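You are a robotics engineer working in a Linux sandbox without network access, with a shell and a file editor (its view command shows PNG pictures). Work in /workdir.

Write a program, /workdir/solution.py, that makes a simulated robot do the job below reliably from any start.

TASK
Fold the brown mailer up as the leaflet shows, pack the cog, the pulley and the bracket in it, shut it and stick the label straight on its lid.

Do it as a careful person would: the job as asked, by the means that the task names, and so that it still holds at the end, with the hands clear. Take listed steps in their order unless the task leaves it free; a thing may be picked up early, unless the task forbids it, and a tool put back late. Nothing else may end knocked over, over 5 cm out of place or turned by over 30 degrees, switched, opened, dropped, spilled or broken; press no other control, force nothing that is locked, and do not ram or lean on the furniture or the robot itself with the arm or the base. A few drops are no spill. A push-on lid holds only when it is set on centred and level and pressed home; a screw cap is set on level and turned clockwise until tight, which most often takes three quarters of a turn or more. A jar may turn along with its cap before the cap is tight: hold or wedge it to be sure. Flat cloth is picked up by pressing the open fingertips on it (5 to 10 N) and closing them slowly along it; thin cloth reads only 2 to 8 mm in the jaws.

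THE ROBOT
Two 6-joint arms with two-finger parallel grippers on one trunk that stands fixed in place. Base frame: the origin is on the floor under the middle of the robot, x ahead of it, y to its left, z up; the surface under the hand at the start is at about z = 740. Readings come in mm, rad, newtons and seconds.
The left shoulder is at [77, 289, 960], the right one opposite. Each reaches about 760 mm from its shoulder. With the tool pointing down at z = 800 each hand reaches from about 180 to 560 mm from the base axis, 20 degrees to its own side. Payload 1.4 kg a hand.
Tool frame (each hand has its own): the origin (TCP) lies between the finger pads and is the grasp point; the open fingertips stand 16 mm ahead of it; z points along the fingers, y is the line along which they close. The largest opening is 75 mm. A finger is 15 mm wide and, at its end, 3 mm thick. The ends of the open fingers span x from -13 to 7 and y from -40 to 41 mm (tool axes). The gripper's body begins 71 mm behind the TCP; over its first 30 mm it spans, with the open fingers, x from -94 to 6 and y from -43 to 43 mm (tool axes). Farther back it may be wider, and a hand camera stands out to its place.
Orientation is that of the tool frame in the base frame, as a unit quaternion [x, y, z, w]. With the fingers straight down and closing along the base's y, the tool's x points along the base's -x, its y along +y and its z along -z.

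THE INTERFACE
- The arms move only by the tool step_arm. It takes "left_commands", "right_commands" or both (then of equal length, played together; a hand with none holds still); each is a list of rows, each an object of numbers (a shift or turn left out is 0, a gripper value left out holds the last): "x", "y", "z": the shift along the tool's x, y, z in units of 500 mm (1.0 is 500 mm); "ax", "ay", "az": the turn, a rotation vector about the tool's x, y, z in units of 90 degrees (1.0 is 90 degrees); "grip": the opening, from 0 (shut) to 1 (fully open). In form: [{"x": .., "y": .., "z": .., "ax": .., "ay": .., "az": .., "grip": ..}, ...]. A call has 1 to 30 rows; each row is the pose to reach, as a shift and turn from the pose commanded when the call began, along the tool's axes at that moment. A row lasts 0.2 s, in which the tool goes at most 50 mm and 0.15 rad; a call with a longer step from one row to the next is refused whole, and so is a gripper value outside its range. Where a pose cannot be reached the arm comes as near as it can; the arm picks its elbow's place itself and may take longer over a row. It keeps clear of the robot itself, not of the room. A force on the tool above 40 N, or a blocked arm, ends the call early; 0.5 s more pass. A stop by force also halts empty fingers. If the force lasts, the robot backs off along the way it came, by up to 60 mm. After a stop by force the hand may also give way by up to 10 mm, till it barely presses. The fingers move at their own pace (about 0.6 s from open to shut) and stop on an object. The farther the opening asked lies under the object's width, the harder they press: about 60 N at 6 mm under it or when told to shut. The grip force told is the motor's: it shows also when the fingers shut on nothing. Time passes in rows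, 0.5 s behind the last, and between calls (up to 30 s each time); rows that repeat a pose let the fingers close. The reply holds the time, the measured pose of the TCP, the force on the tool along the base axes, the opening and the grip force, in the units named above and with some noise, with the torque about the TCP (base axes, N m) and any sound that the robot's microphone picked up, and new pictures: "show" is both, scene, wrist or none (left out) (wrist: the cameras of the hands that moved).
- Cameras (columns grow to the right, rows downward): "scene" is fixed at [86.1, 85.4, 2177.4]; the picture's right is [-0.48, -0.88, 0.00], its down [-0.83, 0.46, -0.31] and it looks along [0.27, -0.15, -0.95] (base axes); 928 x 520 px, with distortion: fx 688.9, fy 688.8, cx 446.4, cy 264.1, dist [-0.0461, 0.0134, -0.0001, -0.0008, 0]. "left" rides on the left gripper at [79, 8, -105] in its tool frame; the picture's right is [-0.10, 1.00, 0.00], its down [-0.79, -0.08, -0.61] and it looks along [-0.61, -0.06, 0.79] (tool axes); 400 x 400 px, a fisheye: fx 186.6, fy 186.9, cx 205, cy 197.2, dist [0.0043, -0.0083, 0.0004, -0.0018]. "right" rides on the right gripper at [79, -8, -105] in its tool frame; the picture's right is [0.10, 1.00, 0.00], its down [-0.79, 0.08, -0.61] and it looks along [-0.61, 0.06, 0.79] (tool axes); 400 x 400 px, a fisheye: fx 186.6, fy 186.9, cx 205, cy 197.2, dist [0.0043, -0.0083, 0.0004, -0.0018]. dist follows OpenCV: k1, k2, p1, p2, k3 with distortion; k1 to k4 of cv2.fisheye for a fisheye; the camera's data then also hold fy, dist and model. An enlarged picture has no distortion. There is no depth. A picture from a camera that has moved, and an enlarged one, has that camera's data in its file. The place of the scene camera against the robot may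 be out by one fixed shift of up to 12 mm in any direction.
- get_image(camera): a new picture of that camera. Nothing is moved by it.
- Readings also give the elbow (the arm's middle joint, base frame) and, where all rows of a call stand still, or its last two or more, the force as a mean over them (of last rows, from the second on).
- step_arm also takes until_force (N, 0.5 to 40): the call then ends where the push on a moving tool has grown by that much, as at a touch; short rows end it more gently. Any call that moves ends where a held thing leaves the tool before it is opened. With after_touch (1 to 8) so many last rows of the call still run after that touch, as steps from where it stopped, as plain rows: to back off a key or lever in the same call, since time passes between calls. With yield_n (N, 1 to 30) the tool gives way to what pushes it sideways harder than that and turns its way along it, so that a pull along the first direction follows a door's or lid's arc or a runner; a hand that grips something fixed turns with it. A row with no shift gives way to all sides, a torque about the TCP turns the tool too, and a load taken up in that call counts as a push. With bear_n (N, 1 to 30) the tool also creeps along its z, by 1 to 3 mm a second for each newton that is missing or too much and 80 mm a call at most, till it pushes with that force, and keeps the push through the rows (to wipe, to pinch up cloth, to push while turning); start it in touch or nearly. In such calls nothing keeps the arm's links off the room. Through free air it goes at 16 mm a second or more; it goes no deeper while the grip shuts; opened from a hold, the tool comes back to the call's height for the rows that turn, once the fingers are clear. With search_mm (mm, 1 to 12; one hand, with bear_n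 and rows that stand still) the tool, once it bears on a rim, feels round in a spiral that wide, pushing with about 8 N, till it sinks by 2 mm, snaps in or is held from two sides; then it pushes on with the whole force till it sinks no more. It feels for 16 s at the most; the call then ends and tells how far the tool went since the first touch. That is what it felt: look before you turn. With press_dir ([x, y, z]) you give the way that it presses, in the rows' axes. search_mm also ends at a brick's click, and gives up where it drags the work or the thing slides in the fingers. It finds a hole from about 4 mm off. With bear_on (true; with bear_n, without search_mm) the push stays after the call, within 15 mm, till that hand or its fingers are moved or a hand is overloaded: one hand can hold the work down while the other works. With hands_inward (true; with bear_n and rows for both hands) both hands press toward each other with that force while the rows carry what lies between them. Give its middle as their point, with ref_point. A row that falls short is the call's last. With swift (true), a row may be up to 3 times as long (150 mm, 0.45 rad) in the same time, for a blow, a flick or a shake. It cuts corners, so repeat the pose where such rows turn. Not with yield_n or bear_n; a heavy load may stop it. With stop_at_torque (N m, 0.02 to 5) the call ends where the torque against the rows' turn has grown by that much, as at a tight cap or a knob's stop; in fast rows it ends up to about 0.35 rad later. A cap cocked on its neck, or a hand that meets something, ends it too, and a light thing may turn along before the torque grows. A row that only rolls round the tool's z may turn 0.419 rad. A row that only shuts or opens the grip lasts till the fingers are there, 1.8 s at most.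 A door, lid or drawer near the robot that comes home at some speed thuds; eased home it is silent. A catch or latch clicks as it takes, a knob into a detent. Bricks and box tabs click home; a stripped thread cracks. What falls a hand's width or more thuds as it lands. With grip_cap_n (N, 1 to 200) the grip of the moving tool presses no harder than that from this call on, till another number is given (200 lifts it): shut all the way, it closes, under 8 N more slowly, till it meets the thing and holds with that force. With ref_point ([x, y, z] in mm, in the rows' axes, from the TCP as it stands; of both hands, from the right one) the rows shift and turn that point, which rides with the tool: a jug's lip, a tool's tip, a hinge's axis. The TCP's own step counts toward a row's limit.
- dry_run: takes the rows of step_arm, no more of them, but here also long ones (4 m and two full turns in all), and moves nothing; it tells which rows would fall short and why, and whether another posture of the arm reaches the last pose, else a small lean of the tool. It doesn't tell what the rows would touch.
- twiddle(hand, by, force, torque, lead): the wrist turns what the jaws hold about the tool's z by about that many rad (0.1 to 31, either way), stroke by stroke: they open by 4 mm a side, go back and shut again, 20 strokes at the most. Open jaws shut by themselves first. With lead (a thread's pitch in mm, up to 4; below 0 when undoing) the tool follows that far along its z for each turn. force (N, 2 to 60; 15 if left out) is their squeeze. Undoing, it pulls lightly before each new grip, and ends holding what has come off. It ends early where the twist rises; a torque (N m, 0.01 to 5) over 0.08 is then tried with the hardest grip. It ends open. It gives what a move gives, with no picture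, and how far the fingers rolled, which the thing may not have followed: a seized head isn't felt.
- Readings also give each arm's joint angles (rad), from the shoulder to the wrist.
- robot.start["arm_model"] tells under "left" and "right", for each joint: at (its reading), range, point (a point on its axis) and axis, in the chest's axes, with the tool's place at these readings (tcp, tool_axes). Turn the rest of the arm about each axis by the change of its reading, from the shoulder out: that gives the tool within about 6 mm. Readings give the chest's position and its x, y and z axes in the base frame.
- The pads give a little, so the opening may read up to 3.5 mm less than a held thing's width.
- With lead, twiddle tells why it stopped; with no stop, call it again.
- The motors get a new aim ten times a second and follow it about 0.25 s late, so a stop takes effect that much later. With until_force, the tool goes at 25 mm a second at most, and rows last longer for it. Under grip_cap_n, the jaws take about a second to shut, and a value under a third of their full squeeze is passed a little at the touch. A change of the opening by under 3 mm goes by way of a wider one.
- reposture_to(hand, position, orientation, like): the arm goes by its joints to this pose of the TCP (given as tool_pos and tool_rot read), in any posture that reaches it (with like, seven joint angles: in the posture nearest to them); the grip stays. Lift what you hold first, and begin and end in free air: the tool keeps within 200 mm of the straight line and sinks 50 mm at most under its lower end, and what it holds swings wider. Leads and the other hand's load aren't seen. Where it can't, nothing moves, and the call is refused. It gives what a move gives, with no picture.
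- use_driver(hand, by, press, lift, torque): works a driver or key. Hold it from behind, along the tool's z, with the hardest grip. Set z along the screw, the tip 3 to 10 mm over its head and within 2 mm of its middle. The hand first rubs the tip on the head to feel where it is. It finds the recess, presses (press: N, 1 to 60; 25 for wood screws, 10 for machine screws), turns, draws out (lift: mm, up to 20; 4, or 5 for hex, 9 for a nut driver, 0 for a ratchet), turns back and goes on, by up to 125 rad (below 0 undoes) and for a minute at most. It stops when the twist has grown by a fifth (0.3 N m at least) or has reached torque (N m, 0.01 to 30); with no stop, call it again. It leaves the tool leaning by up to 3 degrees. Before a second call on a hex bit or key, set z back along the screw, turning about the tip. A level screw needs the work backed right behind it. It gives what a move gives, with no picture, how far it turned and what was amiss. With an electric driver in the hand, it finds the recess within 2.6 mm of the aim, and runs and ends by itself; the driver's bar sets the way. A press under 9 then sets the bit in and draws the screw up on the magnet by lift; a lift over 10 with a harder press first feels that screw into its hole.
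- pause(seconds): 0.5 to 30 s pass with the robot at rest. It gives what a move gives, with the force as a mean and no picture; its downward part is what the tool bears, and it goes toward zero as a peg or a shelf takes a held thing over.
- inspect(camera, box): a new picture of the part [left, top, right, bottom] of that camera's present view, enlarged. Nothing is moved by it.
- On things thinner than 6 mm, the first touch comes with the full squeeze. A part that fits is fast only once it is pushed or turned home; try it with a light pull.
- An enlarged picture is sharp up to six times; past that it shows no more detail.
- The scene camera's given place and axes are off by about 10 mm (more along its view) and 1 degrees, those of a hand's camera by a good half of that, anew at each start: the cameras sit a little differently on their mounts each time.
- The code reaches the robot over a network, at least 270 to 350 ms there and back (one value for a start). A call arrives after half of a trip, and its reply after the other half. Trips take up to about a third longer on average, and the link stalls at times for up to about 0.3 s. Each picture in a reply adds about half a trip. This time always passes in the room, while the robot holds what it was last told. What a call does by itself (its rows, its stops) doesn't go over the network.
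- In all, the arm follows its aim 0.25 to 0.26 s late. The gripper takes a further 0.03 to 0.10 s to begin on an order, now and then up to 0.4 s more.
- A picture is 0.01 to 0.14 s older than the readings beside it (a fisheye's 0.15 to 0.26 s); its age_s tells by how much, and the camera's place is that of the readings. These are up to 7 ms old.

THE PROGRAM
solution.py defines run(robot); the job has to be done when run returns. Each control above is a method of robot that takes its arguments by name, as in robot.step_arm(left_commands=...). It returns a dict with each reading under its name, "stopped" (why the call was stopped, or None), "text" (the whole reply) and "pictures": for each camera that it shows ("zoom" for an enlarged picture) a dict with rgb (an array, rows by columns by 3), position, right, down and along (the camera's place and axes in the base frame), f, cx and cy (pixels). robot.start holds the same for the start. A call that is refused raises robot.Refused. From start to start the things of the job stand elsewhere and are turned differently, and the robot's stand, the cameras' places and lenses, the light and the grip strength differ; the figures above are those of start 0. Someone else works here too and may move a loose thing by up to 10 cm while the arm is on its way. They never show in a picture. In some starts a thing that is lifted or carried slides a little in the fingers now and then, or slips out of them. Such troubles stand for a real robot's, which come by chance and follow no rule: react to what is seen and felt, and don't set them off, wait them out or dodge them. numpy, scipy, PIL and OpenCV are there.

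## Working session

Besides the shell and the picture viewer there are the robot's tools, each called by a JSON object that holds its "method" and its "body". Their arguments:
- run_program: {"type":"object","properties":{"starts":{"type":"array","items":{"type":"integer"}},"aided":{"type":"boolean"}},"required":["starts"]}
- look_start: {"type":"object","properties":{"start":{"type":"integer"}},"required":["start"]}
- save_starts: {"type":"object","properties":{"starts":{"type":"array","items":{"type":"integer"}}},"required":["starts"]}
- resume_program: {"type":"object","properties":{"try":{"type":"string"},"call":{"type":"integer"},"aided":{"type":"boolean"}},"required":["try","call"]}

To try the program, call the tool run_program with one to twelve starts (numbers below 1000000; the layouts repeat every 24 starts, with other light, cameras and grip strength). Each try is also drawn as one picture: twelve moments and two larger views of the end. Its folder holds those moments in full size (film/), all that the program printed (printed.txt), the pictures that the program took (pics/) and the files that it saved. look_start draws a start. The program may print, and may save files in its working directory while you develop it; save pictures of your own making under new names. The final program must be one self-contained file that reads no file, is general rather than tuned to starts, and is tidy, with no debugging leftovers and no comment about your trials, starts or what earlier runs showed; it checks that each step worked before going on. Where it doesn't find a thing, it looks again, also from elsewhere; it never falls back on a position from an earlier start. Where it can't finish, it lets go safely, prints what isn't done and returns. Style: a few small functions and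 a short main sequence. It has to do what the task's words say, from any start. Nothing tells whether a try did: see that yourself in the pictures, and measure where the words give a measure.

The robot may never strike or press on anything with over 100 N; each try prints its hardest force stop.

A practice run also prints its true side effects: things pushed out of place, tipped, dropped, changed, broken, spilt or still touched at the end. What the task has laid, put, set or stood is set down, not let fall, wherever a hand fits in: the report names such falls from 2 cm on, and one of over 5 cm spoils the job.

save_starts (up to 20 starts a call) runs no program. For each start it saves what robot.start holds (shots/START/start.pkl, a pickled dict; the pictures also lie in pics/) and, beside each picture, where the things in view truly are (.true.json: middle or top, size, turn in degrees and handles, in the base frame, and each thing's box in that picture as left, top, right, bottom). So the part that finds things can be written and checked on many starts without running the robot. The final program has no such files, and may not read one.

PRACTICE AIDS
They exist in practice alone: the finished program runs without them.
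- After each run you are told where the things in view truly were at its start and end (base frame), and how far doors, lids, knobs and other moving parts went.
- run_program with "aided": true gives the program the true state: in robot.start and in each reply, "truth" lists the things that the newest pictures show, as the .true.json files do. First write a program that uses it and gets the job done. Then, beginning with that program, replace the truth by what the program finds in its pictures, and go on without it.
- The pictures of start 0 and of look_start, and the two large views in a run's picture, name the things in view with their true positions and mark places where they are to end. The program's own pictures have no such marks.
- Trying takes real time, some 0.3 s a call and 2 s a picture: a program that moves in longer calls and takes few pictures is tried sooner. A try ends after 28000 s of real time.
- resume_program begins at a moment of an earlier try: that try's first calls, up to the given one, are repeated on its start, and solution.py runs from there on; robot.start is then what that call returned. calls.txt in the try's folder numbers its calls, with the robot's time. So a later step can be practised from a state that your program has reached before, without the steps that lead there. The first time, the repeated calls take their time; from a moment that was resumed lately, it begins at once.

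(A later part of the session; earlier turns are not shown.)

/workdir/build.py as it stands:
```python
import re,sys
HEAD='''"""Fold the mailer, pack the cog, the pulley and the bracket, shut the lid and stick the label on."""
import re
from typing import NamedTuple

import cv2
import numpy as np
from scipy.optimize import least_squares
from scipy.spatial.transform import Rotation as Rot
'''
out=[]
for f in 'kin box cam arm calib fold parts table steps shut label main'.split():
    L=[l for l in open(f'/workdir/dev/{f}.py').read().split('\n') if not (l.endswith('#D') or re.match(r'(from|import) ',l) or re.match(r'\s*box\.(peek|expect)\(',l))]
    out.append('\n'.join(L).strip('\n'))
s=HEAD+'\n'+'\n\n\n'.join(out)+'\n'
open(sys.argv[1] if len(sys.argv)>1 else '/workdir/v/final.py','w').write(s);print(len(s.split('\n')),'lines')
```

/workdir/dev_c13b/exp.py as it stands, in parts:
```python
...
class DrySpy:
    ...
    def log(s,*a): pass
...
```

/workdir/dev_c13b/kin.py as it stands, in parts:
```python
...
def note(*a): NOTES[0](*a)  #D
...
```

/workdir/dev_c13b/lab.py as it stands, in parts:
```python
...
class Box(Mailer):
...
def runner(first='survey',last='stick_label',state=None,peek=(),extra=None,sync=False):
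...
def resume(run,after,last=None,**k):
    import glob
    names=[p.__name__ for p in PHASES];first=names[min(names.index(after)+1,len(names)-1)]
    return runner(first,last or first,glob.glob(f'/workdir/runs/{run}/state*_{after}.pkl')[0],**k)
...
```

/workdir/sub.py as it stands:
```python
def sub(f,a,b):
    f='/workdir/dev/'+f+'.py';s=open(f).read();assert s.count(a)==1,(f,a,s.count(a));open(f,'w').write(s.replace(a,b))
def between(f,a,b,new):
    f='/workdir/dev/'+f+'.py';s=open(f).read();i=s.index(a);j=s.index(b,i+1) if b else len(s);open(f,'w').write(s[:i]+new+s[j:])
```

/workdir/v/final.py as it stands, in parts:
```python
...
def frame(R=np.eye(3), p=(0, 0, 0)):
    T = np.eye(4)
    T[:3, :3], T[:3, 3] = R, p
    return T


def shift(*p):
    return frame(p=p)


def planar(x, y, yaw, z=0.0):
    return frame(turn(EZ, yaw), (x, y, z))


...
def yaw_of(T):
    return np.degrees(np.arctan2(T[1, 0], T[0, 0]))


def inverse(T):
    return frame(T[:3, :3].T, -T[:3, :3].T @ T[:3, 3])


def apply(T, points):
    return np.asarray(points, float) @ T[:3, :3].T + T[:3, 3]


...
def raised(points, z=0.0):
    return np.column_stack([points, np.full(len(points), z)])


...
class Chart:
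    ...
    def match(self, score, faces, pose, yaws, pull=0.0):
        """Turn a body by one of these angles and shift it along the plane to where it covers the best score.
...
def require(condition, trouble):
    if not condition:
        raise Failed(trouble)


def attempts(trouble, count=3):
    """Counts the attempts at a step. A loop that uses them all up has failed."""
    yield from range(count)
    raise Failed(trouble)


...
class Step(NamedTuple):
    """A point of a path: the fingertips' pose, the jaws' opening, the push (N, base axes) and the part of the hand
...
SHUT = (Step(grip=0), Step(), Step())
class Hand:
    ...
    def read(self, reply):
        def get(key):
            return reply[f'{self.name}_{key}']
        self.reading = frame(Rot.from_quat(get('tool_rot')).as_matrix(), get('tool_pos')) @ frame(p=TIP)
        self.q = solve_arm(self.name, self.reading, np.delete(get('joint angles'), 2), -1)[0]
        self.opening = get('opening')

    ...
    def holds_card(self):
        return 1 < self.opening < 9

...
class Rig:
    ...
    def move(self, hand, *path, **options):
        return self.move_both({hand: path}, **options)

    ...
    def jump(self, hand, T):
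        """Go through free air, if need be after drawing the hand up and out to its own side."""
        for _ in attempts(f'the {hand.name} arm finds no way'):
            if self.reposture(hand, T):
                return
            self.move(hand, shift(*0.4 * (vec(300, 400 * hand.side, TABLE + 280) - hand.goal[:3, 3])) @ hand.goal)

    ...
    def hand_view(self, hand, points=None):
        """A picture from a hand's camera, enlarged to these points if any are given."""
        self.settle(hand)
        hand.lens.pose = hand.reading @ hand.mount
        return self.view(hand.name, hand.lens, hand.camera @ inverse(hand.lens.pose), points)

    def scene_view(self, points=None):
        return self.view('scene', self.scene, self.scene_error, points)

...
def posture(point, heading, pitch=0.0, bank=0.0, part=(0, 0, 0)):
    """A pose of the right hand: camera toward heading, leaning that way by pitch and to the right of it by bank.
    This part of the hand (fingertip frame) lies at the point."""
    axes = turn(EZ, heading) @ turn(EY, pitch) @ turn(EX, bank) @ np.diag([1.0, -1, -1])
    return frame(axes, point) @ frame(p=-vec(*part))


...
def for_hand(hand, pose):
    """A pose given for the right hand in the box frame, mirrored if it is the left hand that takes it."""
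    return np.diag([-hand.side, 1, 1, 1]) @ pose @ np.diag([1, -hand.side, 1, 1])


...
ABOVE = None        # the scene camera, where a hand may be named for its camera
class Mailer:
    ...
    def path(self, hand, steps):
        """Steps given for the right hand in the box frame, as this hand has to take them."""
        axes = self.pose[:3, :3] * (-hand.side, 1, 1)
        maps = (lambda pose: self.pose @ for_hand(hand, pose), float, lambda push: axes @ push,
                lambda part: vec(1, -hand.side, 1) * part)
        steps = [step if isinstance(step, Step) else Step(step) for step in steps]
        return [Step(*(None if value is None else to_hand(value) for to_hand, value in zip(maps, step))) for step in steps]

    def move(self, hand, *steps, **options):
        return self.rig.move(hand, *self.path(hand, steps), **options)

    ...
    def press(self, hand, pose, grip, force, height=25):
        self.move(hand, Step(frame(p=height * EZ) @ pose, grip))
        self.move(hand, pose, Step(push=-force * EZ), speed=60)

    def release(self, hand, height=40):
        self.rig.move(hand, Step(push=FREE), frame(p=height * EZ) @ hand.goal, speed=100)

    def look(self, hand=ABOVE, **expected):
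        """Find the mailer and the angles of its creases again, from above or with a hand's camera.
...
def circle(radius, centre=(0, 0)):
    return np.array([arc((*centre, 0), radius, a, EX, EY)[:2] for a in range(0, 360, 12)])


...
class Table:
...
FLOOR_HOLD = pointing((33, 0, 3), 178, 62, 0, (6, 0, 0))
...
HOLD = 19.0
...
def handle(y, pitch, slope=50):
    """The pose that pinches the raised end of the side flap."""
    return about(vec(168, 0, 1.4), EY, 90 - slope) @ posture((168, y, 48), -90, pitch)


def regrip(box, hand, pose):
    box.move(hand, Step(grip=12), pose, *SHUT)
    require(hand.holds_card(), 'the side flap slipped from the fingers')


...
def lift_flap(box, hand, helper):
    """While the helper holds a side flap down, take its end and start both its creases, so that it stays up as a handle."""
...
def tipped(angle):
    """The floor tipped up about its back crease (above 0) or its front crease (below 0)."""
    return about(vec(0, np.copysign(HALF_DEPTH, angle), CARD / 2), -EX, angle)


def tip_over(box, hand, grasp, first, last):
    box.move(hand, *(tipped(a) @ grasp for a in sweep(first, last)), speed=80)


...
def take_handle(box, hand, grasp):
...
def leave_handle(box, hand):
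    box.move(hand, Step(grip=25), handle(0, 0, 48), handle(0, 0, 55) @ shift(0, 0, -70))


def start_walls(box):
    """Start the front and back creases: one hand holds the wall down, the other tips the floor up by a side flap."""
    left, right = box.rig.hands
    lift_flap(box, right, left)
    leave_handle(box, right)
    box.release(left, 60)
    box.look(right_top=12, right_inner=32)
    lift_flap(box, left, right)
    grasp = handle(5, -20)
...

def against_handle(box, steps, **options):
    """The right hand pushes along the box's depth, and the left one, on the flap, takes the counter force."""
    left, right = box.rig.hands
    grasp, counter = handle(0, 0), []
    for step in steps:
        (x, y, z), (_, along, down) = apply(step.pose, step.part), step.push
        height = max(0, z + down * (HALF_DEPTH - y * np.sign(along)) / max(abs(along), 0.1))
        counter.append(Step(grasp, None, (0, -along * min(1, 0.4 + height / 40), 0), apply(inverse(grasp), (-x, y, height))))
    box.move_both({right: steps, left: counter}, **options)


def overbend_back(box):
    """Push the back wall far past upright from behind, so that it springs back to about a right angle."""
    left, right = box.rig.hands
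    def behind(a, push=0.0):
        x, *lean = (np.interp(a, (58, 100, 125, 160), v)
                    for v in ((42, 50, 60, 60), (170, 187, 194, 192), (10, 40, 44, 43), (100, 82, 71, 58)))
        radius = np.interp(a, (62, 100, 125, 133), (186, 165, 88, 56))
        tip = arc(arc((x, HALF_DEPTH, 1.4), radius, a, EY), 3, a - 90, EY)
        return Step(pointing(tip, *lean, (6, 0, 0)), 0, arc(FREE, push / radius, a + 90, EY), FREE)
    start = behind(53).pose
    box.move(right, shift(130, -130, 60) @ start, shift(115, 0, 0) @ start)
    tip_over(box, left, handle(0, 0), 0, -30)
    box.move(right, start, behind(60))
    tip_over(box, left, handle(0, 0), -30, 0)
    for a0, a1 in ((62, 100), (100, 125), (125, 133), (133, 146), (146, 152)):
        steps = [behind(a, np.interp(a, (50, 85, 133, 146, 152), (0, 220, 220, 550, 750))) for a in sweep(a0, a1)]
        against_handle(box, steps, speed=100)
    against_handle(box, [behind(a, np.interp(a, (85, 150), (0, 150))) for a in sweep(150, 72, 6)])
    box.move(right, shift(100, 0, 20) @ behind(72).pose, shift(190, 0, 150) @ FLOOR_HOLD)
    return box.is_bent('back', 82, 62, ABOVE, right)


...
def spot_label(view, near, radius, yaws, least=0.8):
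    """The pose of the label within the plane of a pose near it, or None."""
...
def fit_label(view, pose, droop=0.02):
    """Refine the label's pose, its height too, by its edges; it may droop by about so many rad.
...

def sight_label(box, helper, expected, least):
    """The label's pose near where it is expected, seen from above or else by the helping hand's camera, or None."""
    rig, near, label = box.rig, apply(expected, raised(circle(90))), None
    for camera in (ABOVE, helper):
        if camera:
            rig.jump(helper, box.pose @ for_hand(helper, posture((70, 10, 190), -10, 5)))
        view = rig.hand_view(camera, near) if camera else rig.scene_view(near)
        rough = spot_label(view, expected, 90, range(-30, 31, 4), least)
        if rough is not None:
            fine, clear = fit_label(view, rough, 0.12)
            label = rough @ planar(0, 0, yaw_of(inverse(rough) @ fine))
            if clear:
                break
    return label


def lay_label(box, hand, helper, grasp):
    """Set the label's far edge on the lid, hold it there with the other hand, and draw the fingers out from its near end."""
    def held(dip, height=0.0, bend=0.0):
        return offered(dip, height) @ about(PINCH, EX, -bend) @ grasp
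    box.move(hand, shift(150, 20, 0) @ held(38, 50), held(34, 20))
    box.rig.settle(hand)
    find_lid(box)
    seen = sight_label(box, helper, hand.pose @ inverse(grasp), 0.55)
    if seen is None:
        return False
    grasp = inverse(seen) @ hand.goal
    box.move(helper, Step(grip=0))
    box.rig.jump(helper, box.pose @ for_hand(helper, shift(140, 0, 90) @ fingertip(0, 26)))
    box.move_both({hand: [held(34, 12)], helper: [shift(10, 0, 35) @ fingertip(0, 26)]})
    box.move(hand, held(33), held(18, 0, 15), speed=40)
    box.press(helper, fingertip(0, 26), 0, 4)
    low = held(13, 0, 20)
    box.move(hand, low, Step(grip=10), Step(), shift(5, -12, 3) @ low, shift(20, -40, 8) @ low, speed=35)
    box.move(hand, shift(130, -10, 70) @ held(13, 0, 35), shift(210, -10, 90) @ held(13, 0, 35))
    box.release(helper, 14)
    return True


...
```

```bash
cd /workdir; head -12 dev/steps.py | cut -c1-140; python - <<'E'
import re
for s in (105,103,104):
    L=[l.split() for l in open(f'runs/112_start{s}/calls.txt') if re.match(r'\d',l)]
    o=''
    for a,b in zip(L,L[1:]):
        k=b[3][0];o+=(f'{float(b[1])-float(a[1]):.0f}' if k=='s' else {'r':'R','p':'.','i':'|','g':'#'}[k])
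    print(s,o[-330:])
E
```

```text
from table import *

FLOOR_HOLD = pointing((33, 0, 3), 178, 62, 0, (6, 0, 0))
REAR_HOLD = pointing((44, 28, 3), 190, 62, 0, (6, 0, 0))
FLAP_HOLD = posture((-143, 0, 3), -82, 12, -43, (6, 0, 0))
HOLD = 19.0
SIDE_PANELS = ('outer', 'top', 'inner', 'front ear', 'back ear')


def handle(y, pitch, slope=50):
    """The pose that pinches the raised end of the side flap."""
    return about(vec(168, 0, 1.4), EY, 90 - slope) @ posture((168, y, 48), -90, pitch)
105 2224252322|422|2215252332424233|335434435234|3|333|64114|64363233222255|32|6322|44222|34222|6453|463421|83222223R3R2|7322|74221|44222|6553|362421|733222332|65421R1R|||||2R..|523|8172R||||||2R..|522|82721R|||||2R..|523|761R||RR|5322|645225|4423.|423322|4423..|42|62|44422323R32R4|.|2R2R|#|2R2.|1044.||2R2212322R|3333333333333333||R
103 22|422|2215242332423233|335434335234|3|333|54114|64363233222155|32|5322|34221|34221|6453|362321|733222332|||7322|64222|34222|44221|6453|362321|733232332|65421R1R|||||2R.|522|7171R||||||2R.|523|72711R||R2.|2R|||2R.|523|761R||RR|5321|645225|4433..|423321|4423.|42|53|443222323R32R4|.|2R2R|#|2R1.|544.||2R2212321R|3333333333333333||R
104 |322|2225242322|422|2224242332424233|334434434234|3|333|65114|63373233222255|33|6322|44222|34222|6554|362421|733222332|7322|74222|44222|6453|363421|7332223332|65421R1R|||||2R..|513|8171R||||||2R.|522|82711R|||||2R..|523|761R||RR|6322|545225|4423.|423322|4433.|42|62|44422323R32R4|.|2R2R|#|2R1.|544.||2R2212322R|3333333333333333||R
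```

```bash
cd /workdir; python - <<'E'
import glob,re
for f in sorted(glob.glob('runs/0[89]*/log.txt')+glob.glob('runs/1*/log.txt')):
    L=open(f).read().split('\n')
    for i,l in enumerate(L):
        if 'STOP' in l and 'left the tool' not in l: print(f[5:-8],'|',L[i-1][:32],'|',l[:60])
E
python - <<'E'
from sub import *
between('label','def sight_label','def lay_label','''def sight_label(box, helper, expected, least):
    """The label's pose near where it is expected, or None. A bent label may seem askew from one side, so unless it shows
    straight from above the helping hand's camera looks too."""
    rig, near, places, yaws = box.rig, apply(expected, raised(circle(90))), [], []
    for camera in (ABOVE, helper):
        if camera:
            rig.jump(helper, box.pose @ for_hand(helper, posture((70, 10, 190), -10, 5)))
        view = rig.hand_view(camera, near) if camera else rig.scene_view(near)
        rough = spot_label(view, expected, 90, range(-30, 31, 4), least)
        if rough is not None:
            fits = (fit_label(view, pose, 0.12) for pose in (frame(expected[:3, :3], rough[:3, 3]), rough))
            places.append((inverse(expected) @ rough)[:2, 3])
            yaws.append(yaw_of(inverse(expected) @ next((pose for pose, clear in fits if clear), rough)))
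            note('label', bool(camera), places[-1], yaw_of(inverse(expected) @ rough), yaws[-1], spot_label.mean, fit_label.share)  #D
            if abs(yaws[-1]) < 2:
                break
    return expected @ planar(*places[0], min(yaws, key=abs)) if places else None


''')
sub('steps','''    box.move(hand, Step(grip=12), pose, *SHUT)
    require(hand.holds_card(), 'the side flap slipped from the fingers')
''','''    """Shift the fingers along the flap. Tells whether they still hold it."""
    box.move(hand, Step(grip=12), pose, *SHUT)
    return hand.holds_card()
''')
between('steps','def start_walls','def against_handle','''def start_front(box):
    """The right hand holds the front wall down, the left one tips the floor up by its flap. Tells whether it got that far."""
    left, right = box.rig.hands
    grasp = handle(5, -20)
    if not regrip(box, left, grasp):
        return False
    box.release(right, 30)
    box.press(right, posture((30, -85, 3), 0, 25, 5, (6, 0, 0)), 0, HOLD)
    tip_over(box, left, grasp, 0, -58)
    bent = left.holds_card()
    tip_over(box, left, grasp, -58, -30)
    box.release(right, 100)
    tip_over(box, left, grasp, -30, 0)
    return bent


def start_back(box):
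    """The same for the back wall, in two strokes."""
    left, right = box.rig.hands
    box.press(right, posture((55, 111, 3), 0, 35, 0, (6, 0, 0)), 0, HOLD, 60)
    held, bent = regrip(box, left, handle(-20, 38)), False
    for grasp, first, top, rest, then in ((handle(-20, 38), 0, 60, 30, handle(-20, 80)),
                                          (handle(-20, 80), 30, 88, 46, handle(0, 20))):
        if held:
            tip_over(box, left, grasp, first, top)
            bent = first > 0 and left.holds_card()
            tip_over(box, left, grasp, top, rest)
            if rest in getattr(box, 'SLIP', [])[:1]: box.SLIP.pop(0); box.move(left, Step(grip=14), tipped(rest) @ grasp @ shift(0, 0, -45), tipped(rest) @ then @ shift(0, 0, -35), *SHUT); held = False; continue  #D
            held = regrip(box, left, tipped(rest) @ then)
    box.release(right, 20)
    box.move(right, posture((220, 113, 60), 0, 35, 0), shift(190, 0, 150) @ FLOOR_HOLD)
    if held:
        tip_over(box, left, handle(0, 20), 46, -4)
    return bent


def retake_flap(box, **expected):
    """After the left flap has slipped from the fingers, press the floor flat and take the flap again."""
    left, right = box.rig.hands
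    box.rig.move(left, Step(grip=25), left.goal @ shift(0, 0, -40))
    box.move(left, handle(0, 0, 55) @ shift(0, 0, -90))
    box.release(right, 30)
    box.press(right, FLOOR_HOLD, 0, 10, 70)
    box.look(**expected)
    take_handle(box, left, handle(0, 20))
    box.release(right, 60)
    box.move(right, shift(190, 0, 150) @ FLOOR_HOLD)


def start_walls(box):
    """Bend both side flaps up as handles, then start the front and back creases."""
    left, right = box.rig.hands
    lift_flap(box, right, left)
    leave_handle(box, right)
    box.release(left, 60)
    box.look(right_top=12, right_inner=32)
    lift_flap(box, left, right)
    box.folds.update({'left top': 10, 'left inner': 38})
    for start, name, angle in ((start_front, 'front', 26), (start_back, 'back', 36)):
        for _ in attempts('the side flap keeps slipping from the fingers'):
            bent = start(box)
            expected = {name: angle if bent else 10}
            if not left.holds_card():
                retake_flap(box, **expected)
            box.look(**expected)
            if bent:
                break


''')
E
cat > solution.py <<'E'
import sys; sys.path.insert(0,'/workdir/dev')
from lab import *
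Box.SLIP=[30,46]
run=resume('109_start2008','lay_out',last='raise_walls')
E
python build.py; python chk.py | grep -v unused; awk 'length>125' v/final.py
```

```text
089_start26 | #282 lock_side RBE=-6 RFE=90 RI= | #286 STOP row 5 (right hand): the force on the tool passed i
089_start26 | #286 STOP row 5 (right hand): th | #287 STOP row 6 (right hand): the arm was blocked (hand on s
089_start26 | #287 STOP row 6 (right hand): th | #288 STOP row 13 (right hand): the arm was blocked (hand on 
089_start26 | #288 STOP row 13 (right hand): t | #289 STOP row 7 (right hand): the arm was blocked (hand on s
089_start26 | #289 STOP row 7 (right hand): th | #290 STOP row 13 (right hand): the arm was blocked (hand on 
089_start29 | #207 start_walls RI=33 RT=12  0. | #215 STOP row 9 (right hand): the arm was blocked
089_start29 | #215 STOP row 9 (right hand): th | #216 STOP row 5 (right hand): the arm was blocked
089_start37 | #493 shutting    | #498 STOP row 7 (left hand): the force on the tool passed it
089_start46 | #213 start_walls RI=31 RT=13 Y=6 | #216 STOP row 7 (right hand): the arm was blocked
089_start46 | #216 STOP row 7 (right hand): th | #217 STOP row 4 (right hand): the arm was blocked
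089_start46 | #217 STOP row 4 (right hand): th | #222 STOP row 9 (right hand): the arm was blocked
089_start46 | #222 STOP row 9 (right hand): th | #223 STOP row 4 (right hand): the arm was blocked
090_start25 | #350 lock_side LBE=89 LFE=89 LI= | #357 STOP row 1 (left hand): the force on the tool passed it
090_start28 | #247 lift_flap   0.74 | #255 STOP row 2 (right hand): the force on the tool passed i
090_start31 | #63 aside pulley (400 310) (380  | #65 STOP row 4 (left hand): the force on the tool passed its
090_start31 | #104 bring_blank X=384 Y=-142 ya | #109 STOP row 14 (right hand): the force on the tool passed 
091_start48 | #488 close look ((0 0) -0) 0.99 | #489 STOP row 9 (right hand): the force on the tool passed i
094_start52 | #501 close look ((0.8 2.4) 1.5)  | #502 STOP row 9 (right hand): the force on the tool passed i
094_start71 | #514 close look ((4.8 1.6) 0.5)  | #515 STOP row 8 (right hand): the force on the tool passed i
101_start1002 | #501 close look ((2.6 1.5 0.1) - | #502 STOP row 14 (right hand): the force on the tool passed 
101_start1006 | #229 lift_flap   0.7 | #234 STOP row 9 (right hand): the arm was blocked
101_start1006 | #234 STOP row 9 (right hand): th | #235 STOP row 5 (right hand): the arm was blocked
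2083 lines
long lines 1
    """The right hand holds the front wall down, the left one tips the floor up by its flap. Tells whether it got that far."""
```

{"method": "resume_program", "body": {"try": "109_start2008", "call": 203, "aided": true}}

```text
start 2008: the program ran to its end; ended at 580 s after 110 calls; force stops 0; side effects: none; picture: runs/113_start2008/film.png
truly, at the start (base frame, mm): brown mailer middle [458.0, 58.0, 741.0], turned -92.0 degrees; cog middle [418.0, 403.0, 748.0], turned 28.0 degrees; brown mailer inside top [462.0, 58.0, 743.0], turned -92.0 degrees; pulley middle [625.0, 269.0, 748.0], turned -12.0 degrees; bracket middle [310.0, 348.0, 748.0], turned 162.0 degrees; label middle [567.0, -311.0, 815.0], turned -91.0 degrees; brown mailer left front ear middle [378.0, 174.0, 741.0], turned to -0.0 degrees (shut 90.0, open 0.0); brown mailer left wall top middle [464.0, 223.0, 741.0], turned to -0.0 degrees (shut 90.0, open 0.0); brown mailer left inner wall middle [465.0, 259.0, 741.0], turned to -0.0 degrees (shut 90.0, open 0.0); brown mailer left outer wall middle [463.0, 186.0, 741.0], turned to -0.0 degrees (shut 90.0, open 0.0); brown mailer right front ear middle [371.0, -51.0, 741.0], turned to -0.0 degrees (shut 90.0, open 0.0); brown mailer front wall middle [373.0, 61.0, 741.0], turned to 0.0 degrees (shut 90.0, open 0.0); brown mailer right outer wall middle [454.0, -69.0, 741.0], turned to -0.0 degrees (shut 90.0, open 0.0); brown mailer right wall top middle [453.0, -106.0, 741.0], turned to -0.0 degrees (shut 90.0, open 0.0); brown mailer left back ear middle [546.0, 168.0, 741.0], turned to 0.0 degrees (shut 90.0, open 0.0); brown mailer right inner wall middle [452.0, -143.0, 741.0], turned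 to -0.0 degrees (shut 90.0, open 0.0)
truly, at the end (base frame, mm): brown mailer middle [413.0, 116.0, 741.0], turned -93.0 degrees; cog middle [425.0, 450.0, 748.0], turned 35.0 degrees; brown mailer inside top [417.0, 116.0, 743.0], turned -93.0 degrees; pulley middle [630.0, 417.0, 748.0], turned 0.0 degrees; bracket middle [388.0, 552.0, 748.0], turned 153.0 degrees; label middle [567.0, -311.0, 815.0], turned -91.0 degrees; brown mailer left inner wall middle [421.0, 307.0, 766.0], turned to 35.2 degrees (shut 90.0, open 0.0); brown mailer left lid wing middle [488.0, 220.0, 857.0], turned to 0.1 degrees (shut 90.0, open 0.0); brown mailer left front ear middle [356.0, 230.0, 773.0], turned to -13.8 degrees (shut 90.0, open 0.0); brown mailer right lid wing middle [478.0, 6.0, 857.0], turned to 0.4 degrees (shut 90.0, open 0.0); brown mailer right inner wall middle [405.0, -76.0, 765.0], turned to 32.3 degrees (shut 90.0, open 0.0); brown mailer left wall top middle [420.0, 280.0, 743.0], turned to 8.2 degrees (shut 90.0, open 0.0); brown mailer left outer wall middle [419.0, 243.0, 742.0], turned to 0.5 degrees (shut 90.0, open 0.0); brown mailer left back ear middle [478.0, 226.0, 773.0], turned to -7.1 degrees (shut 90.0, open 0.0); brown mailer right wall top middle [406.0, -49.0, 742.0], turned to 10.3 degrees (shut 90.0, open 0.0); brown mailer right back ear middle [468.0, 1.0, 773.0], turned to -7.1 degrees (shut 90.0, open 0.0)
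truly, parts that move: brown mailer left front ear turns from 90 (shut) to 0 (open) degrees: -0 at the start, -33.5 to -0 on the way, -13.8 at the end; brown mailer left wall top turns from 90 (shut) to 0 (open) degrees: -0 at the start, -0 to 21.9 on the way, 8.2 at the end; brown mailer left inner wall turns from 90 (shut) to 0 (open) degrees: -0 at the start, -0.1 to 67.3 on the way, 35.2 at the end; brown mailer left outer wall turns from 90 (shut) to 0 (open) degrees: -0 at the start, -0.1 to 2.9 on the way, 0.5 at the end; brown mailer right front ear turns from 90 (shut) to 0 (open) degrees: -0 at the start, -33.5 to 0.2 on the way, -12.8 at the end; brown mailer front wall turns from 90 (shut) to 0 (open) degrees: 0 at the start, 0 to 149.1 on the way, 81.4 at the end; brown mailer right outer wall turns from 90 (shut) to 0 (open) degrees: -0 at the start, -0.1 to 1.5 on the way, 0 at the end; brown mailer right wall top turns from 90 (shut) to 0 (open) degrees: -0 at the start, -0 to 27.8 on the way, 10.3 at the end
```

```bash
cd /workdir; r=$(ls runs | tail -1); cut -c1-150 runs/$r/log.txt; cp v/final_112.py solution.py
```

```text
#206 crease_walls   
#210 lift_flap  ERR (1.7 -0.5 0.2) 
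#221 start_walls RI=33 RT=11 ERR (2 -0.2 0.1) 
#225 lift_flap   
#242 start_walls LI=40 LT=9 front=27  
#256 retake_flap LI=35 back=23 ERR (2.1 -0.1 0.1) 
#261 start_walls LI=40 X=401 ERR (2.1 -0.3 0.1) 
#278 retake_flap LI=35 LT=8 X=399 back=34 ERR (2.7 -0.3 0.1) 
#283 start_walls LI=39 LO=2 ERR (3.3 -0.2 0.1) 
#285 crease_walls X=412 Y=115 yaw=-90 ERR (2.3 -1.2 0.2) 
#285 == crease_walls
#289 overbend_front LI=35 ERR (2.3 -0.7 -0.1) 
#295 overbend_front LFE=-18 LO=0 RFE=-18 X=415 front=82 yaw=-92 ERR (2.3 -0.9 0.3) 
#310 overbend_back LBE=-7 LFE=-14 LI=40 LT=9 RBE=-7 RFE=-13 X=413 back=146 lid=1 ERR (2.4 -0.9 0.5) 
#313 raise_walls LI=35 LT=8 ERR (2.1 -0.5 0.3) 
#313 == raise_walls
```

```bash
cd /workdir; python - <<'E'
from sub import *
sub('steps',"tips the floor up by its flap. Tells whether it got that far.","tips the floor up by its flap. Tells whether it bent.")
sub('steps',"""    start = behind(53).pose
""","""    if not left.holds_card():
        leave_handle(box, left)
        take_handle(box, left, handle(0, 0))
    start = behind(53).pose
""")
E
python build.py; python chk.py | grep -v unused; cp -r dev dev_c13c; cp v/final.py v/final_c13c.py; cat > solution.py <<'E'
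import sys; sys.path.insert(0,'/workdir/dev')
from lab import *
run=runner()
E
```

```text
2086 lines
long lines 0
```

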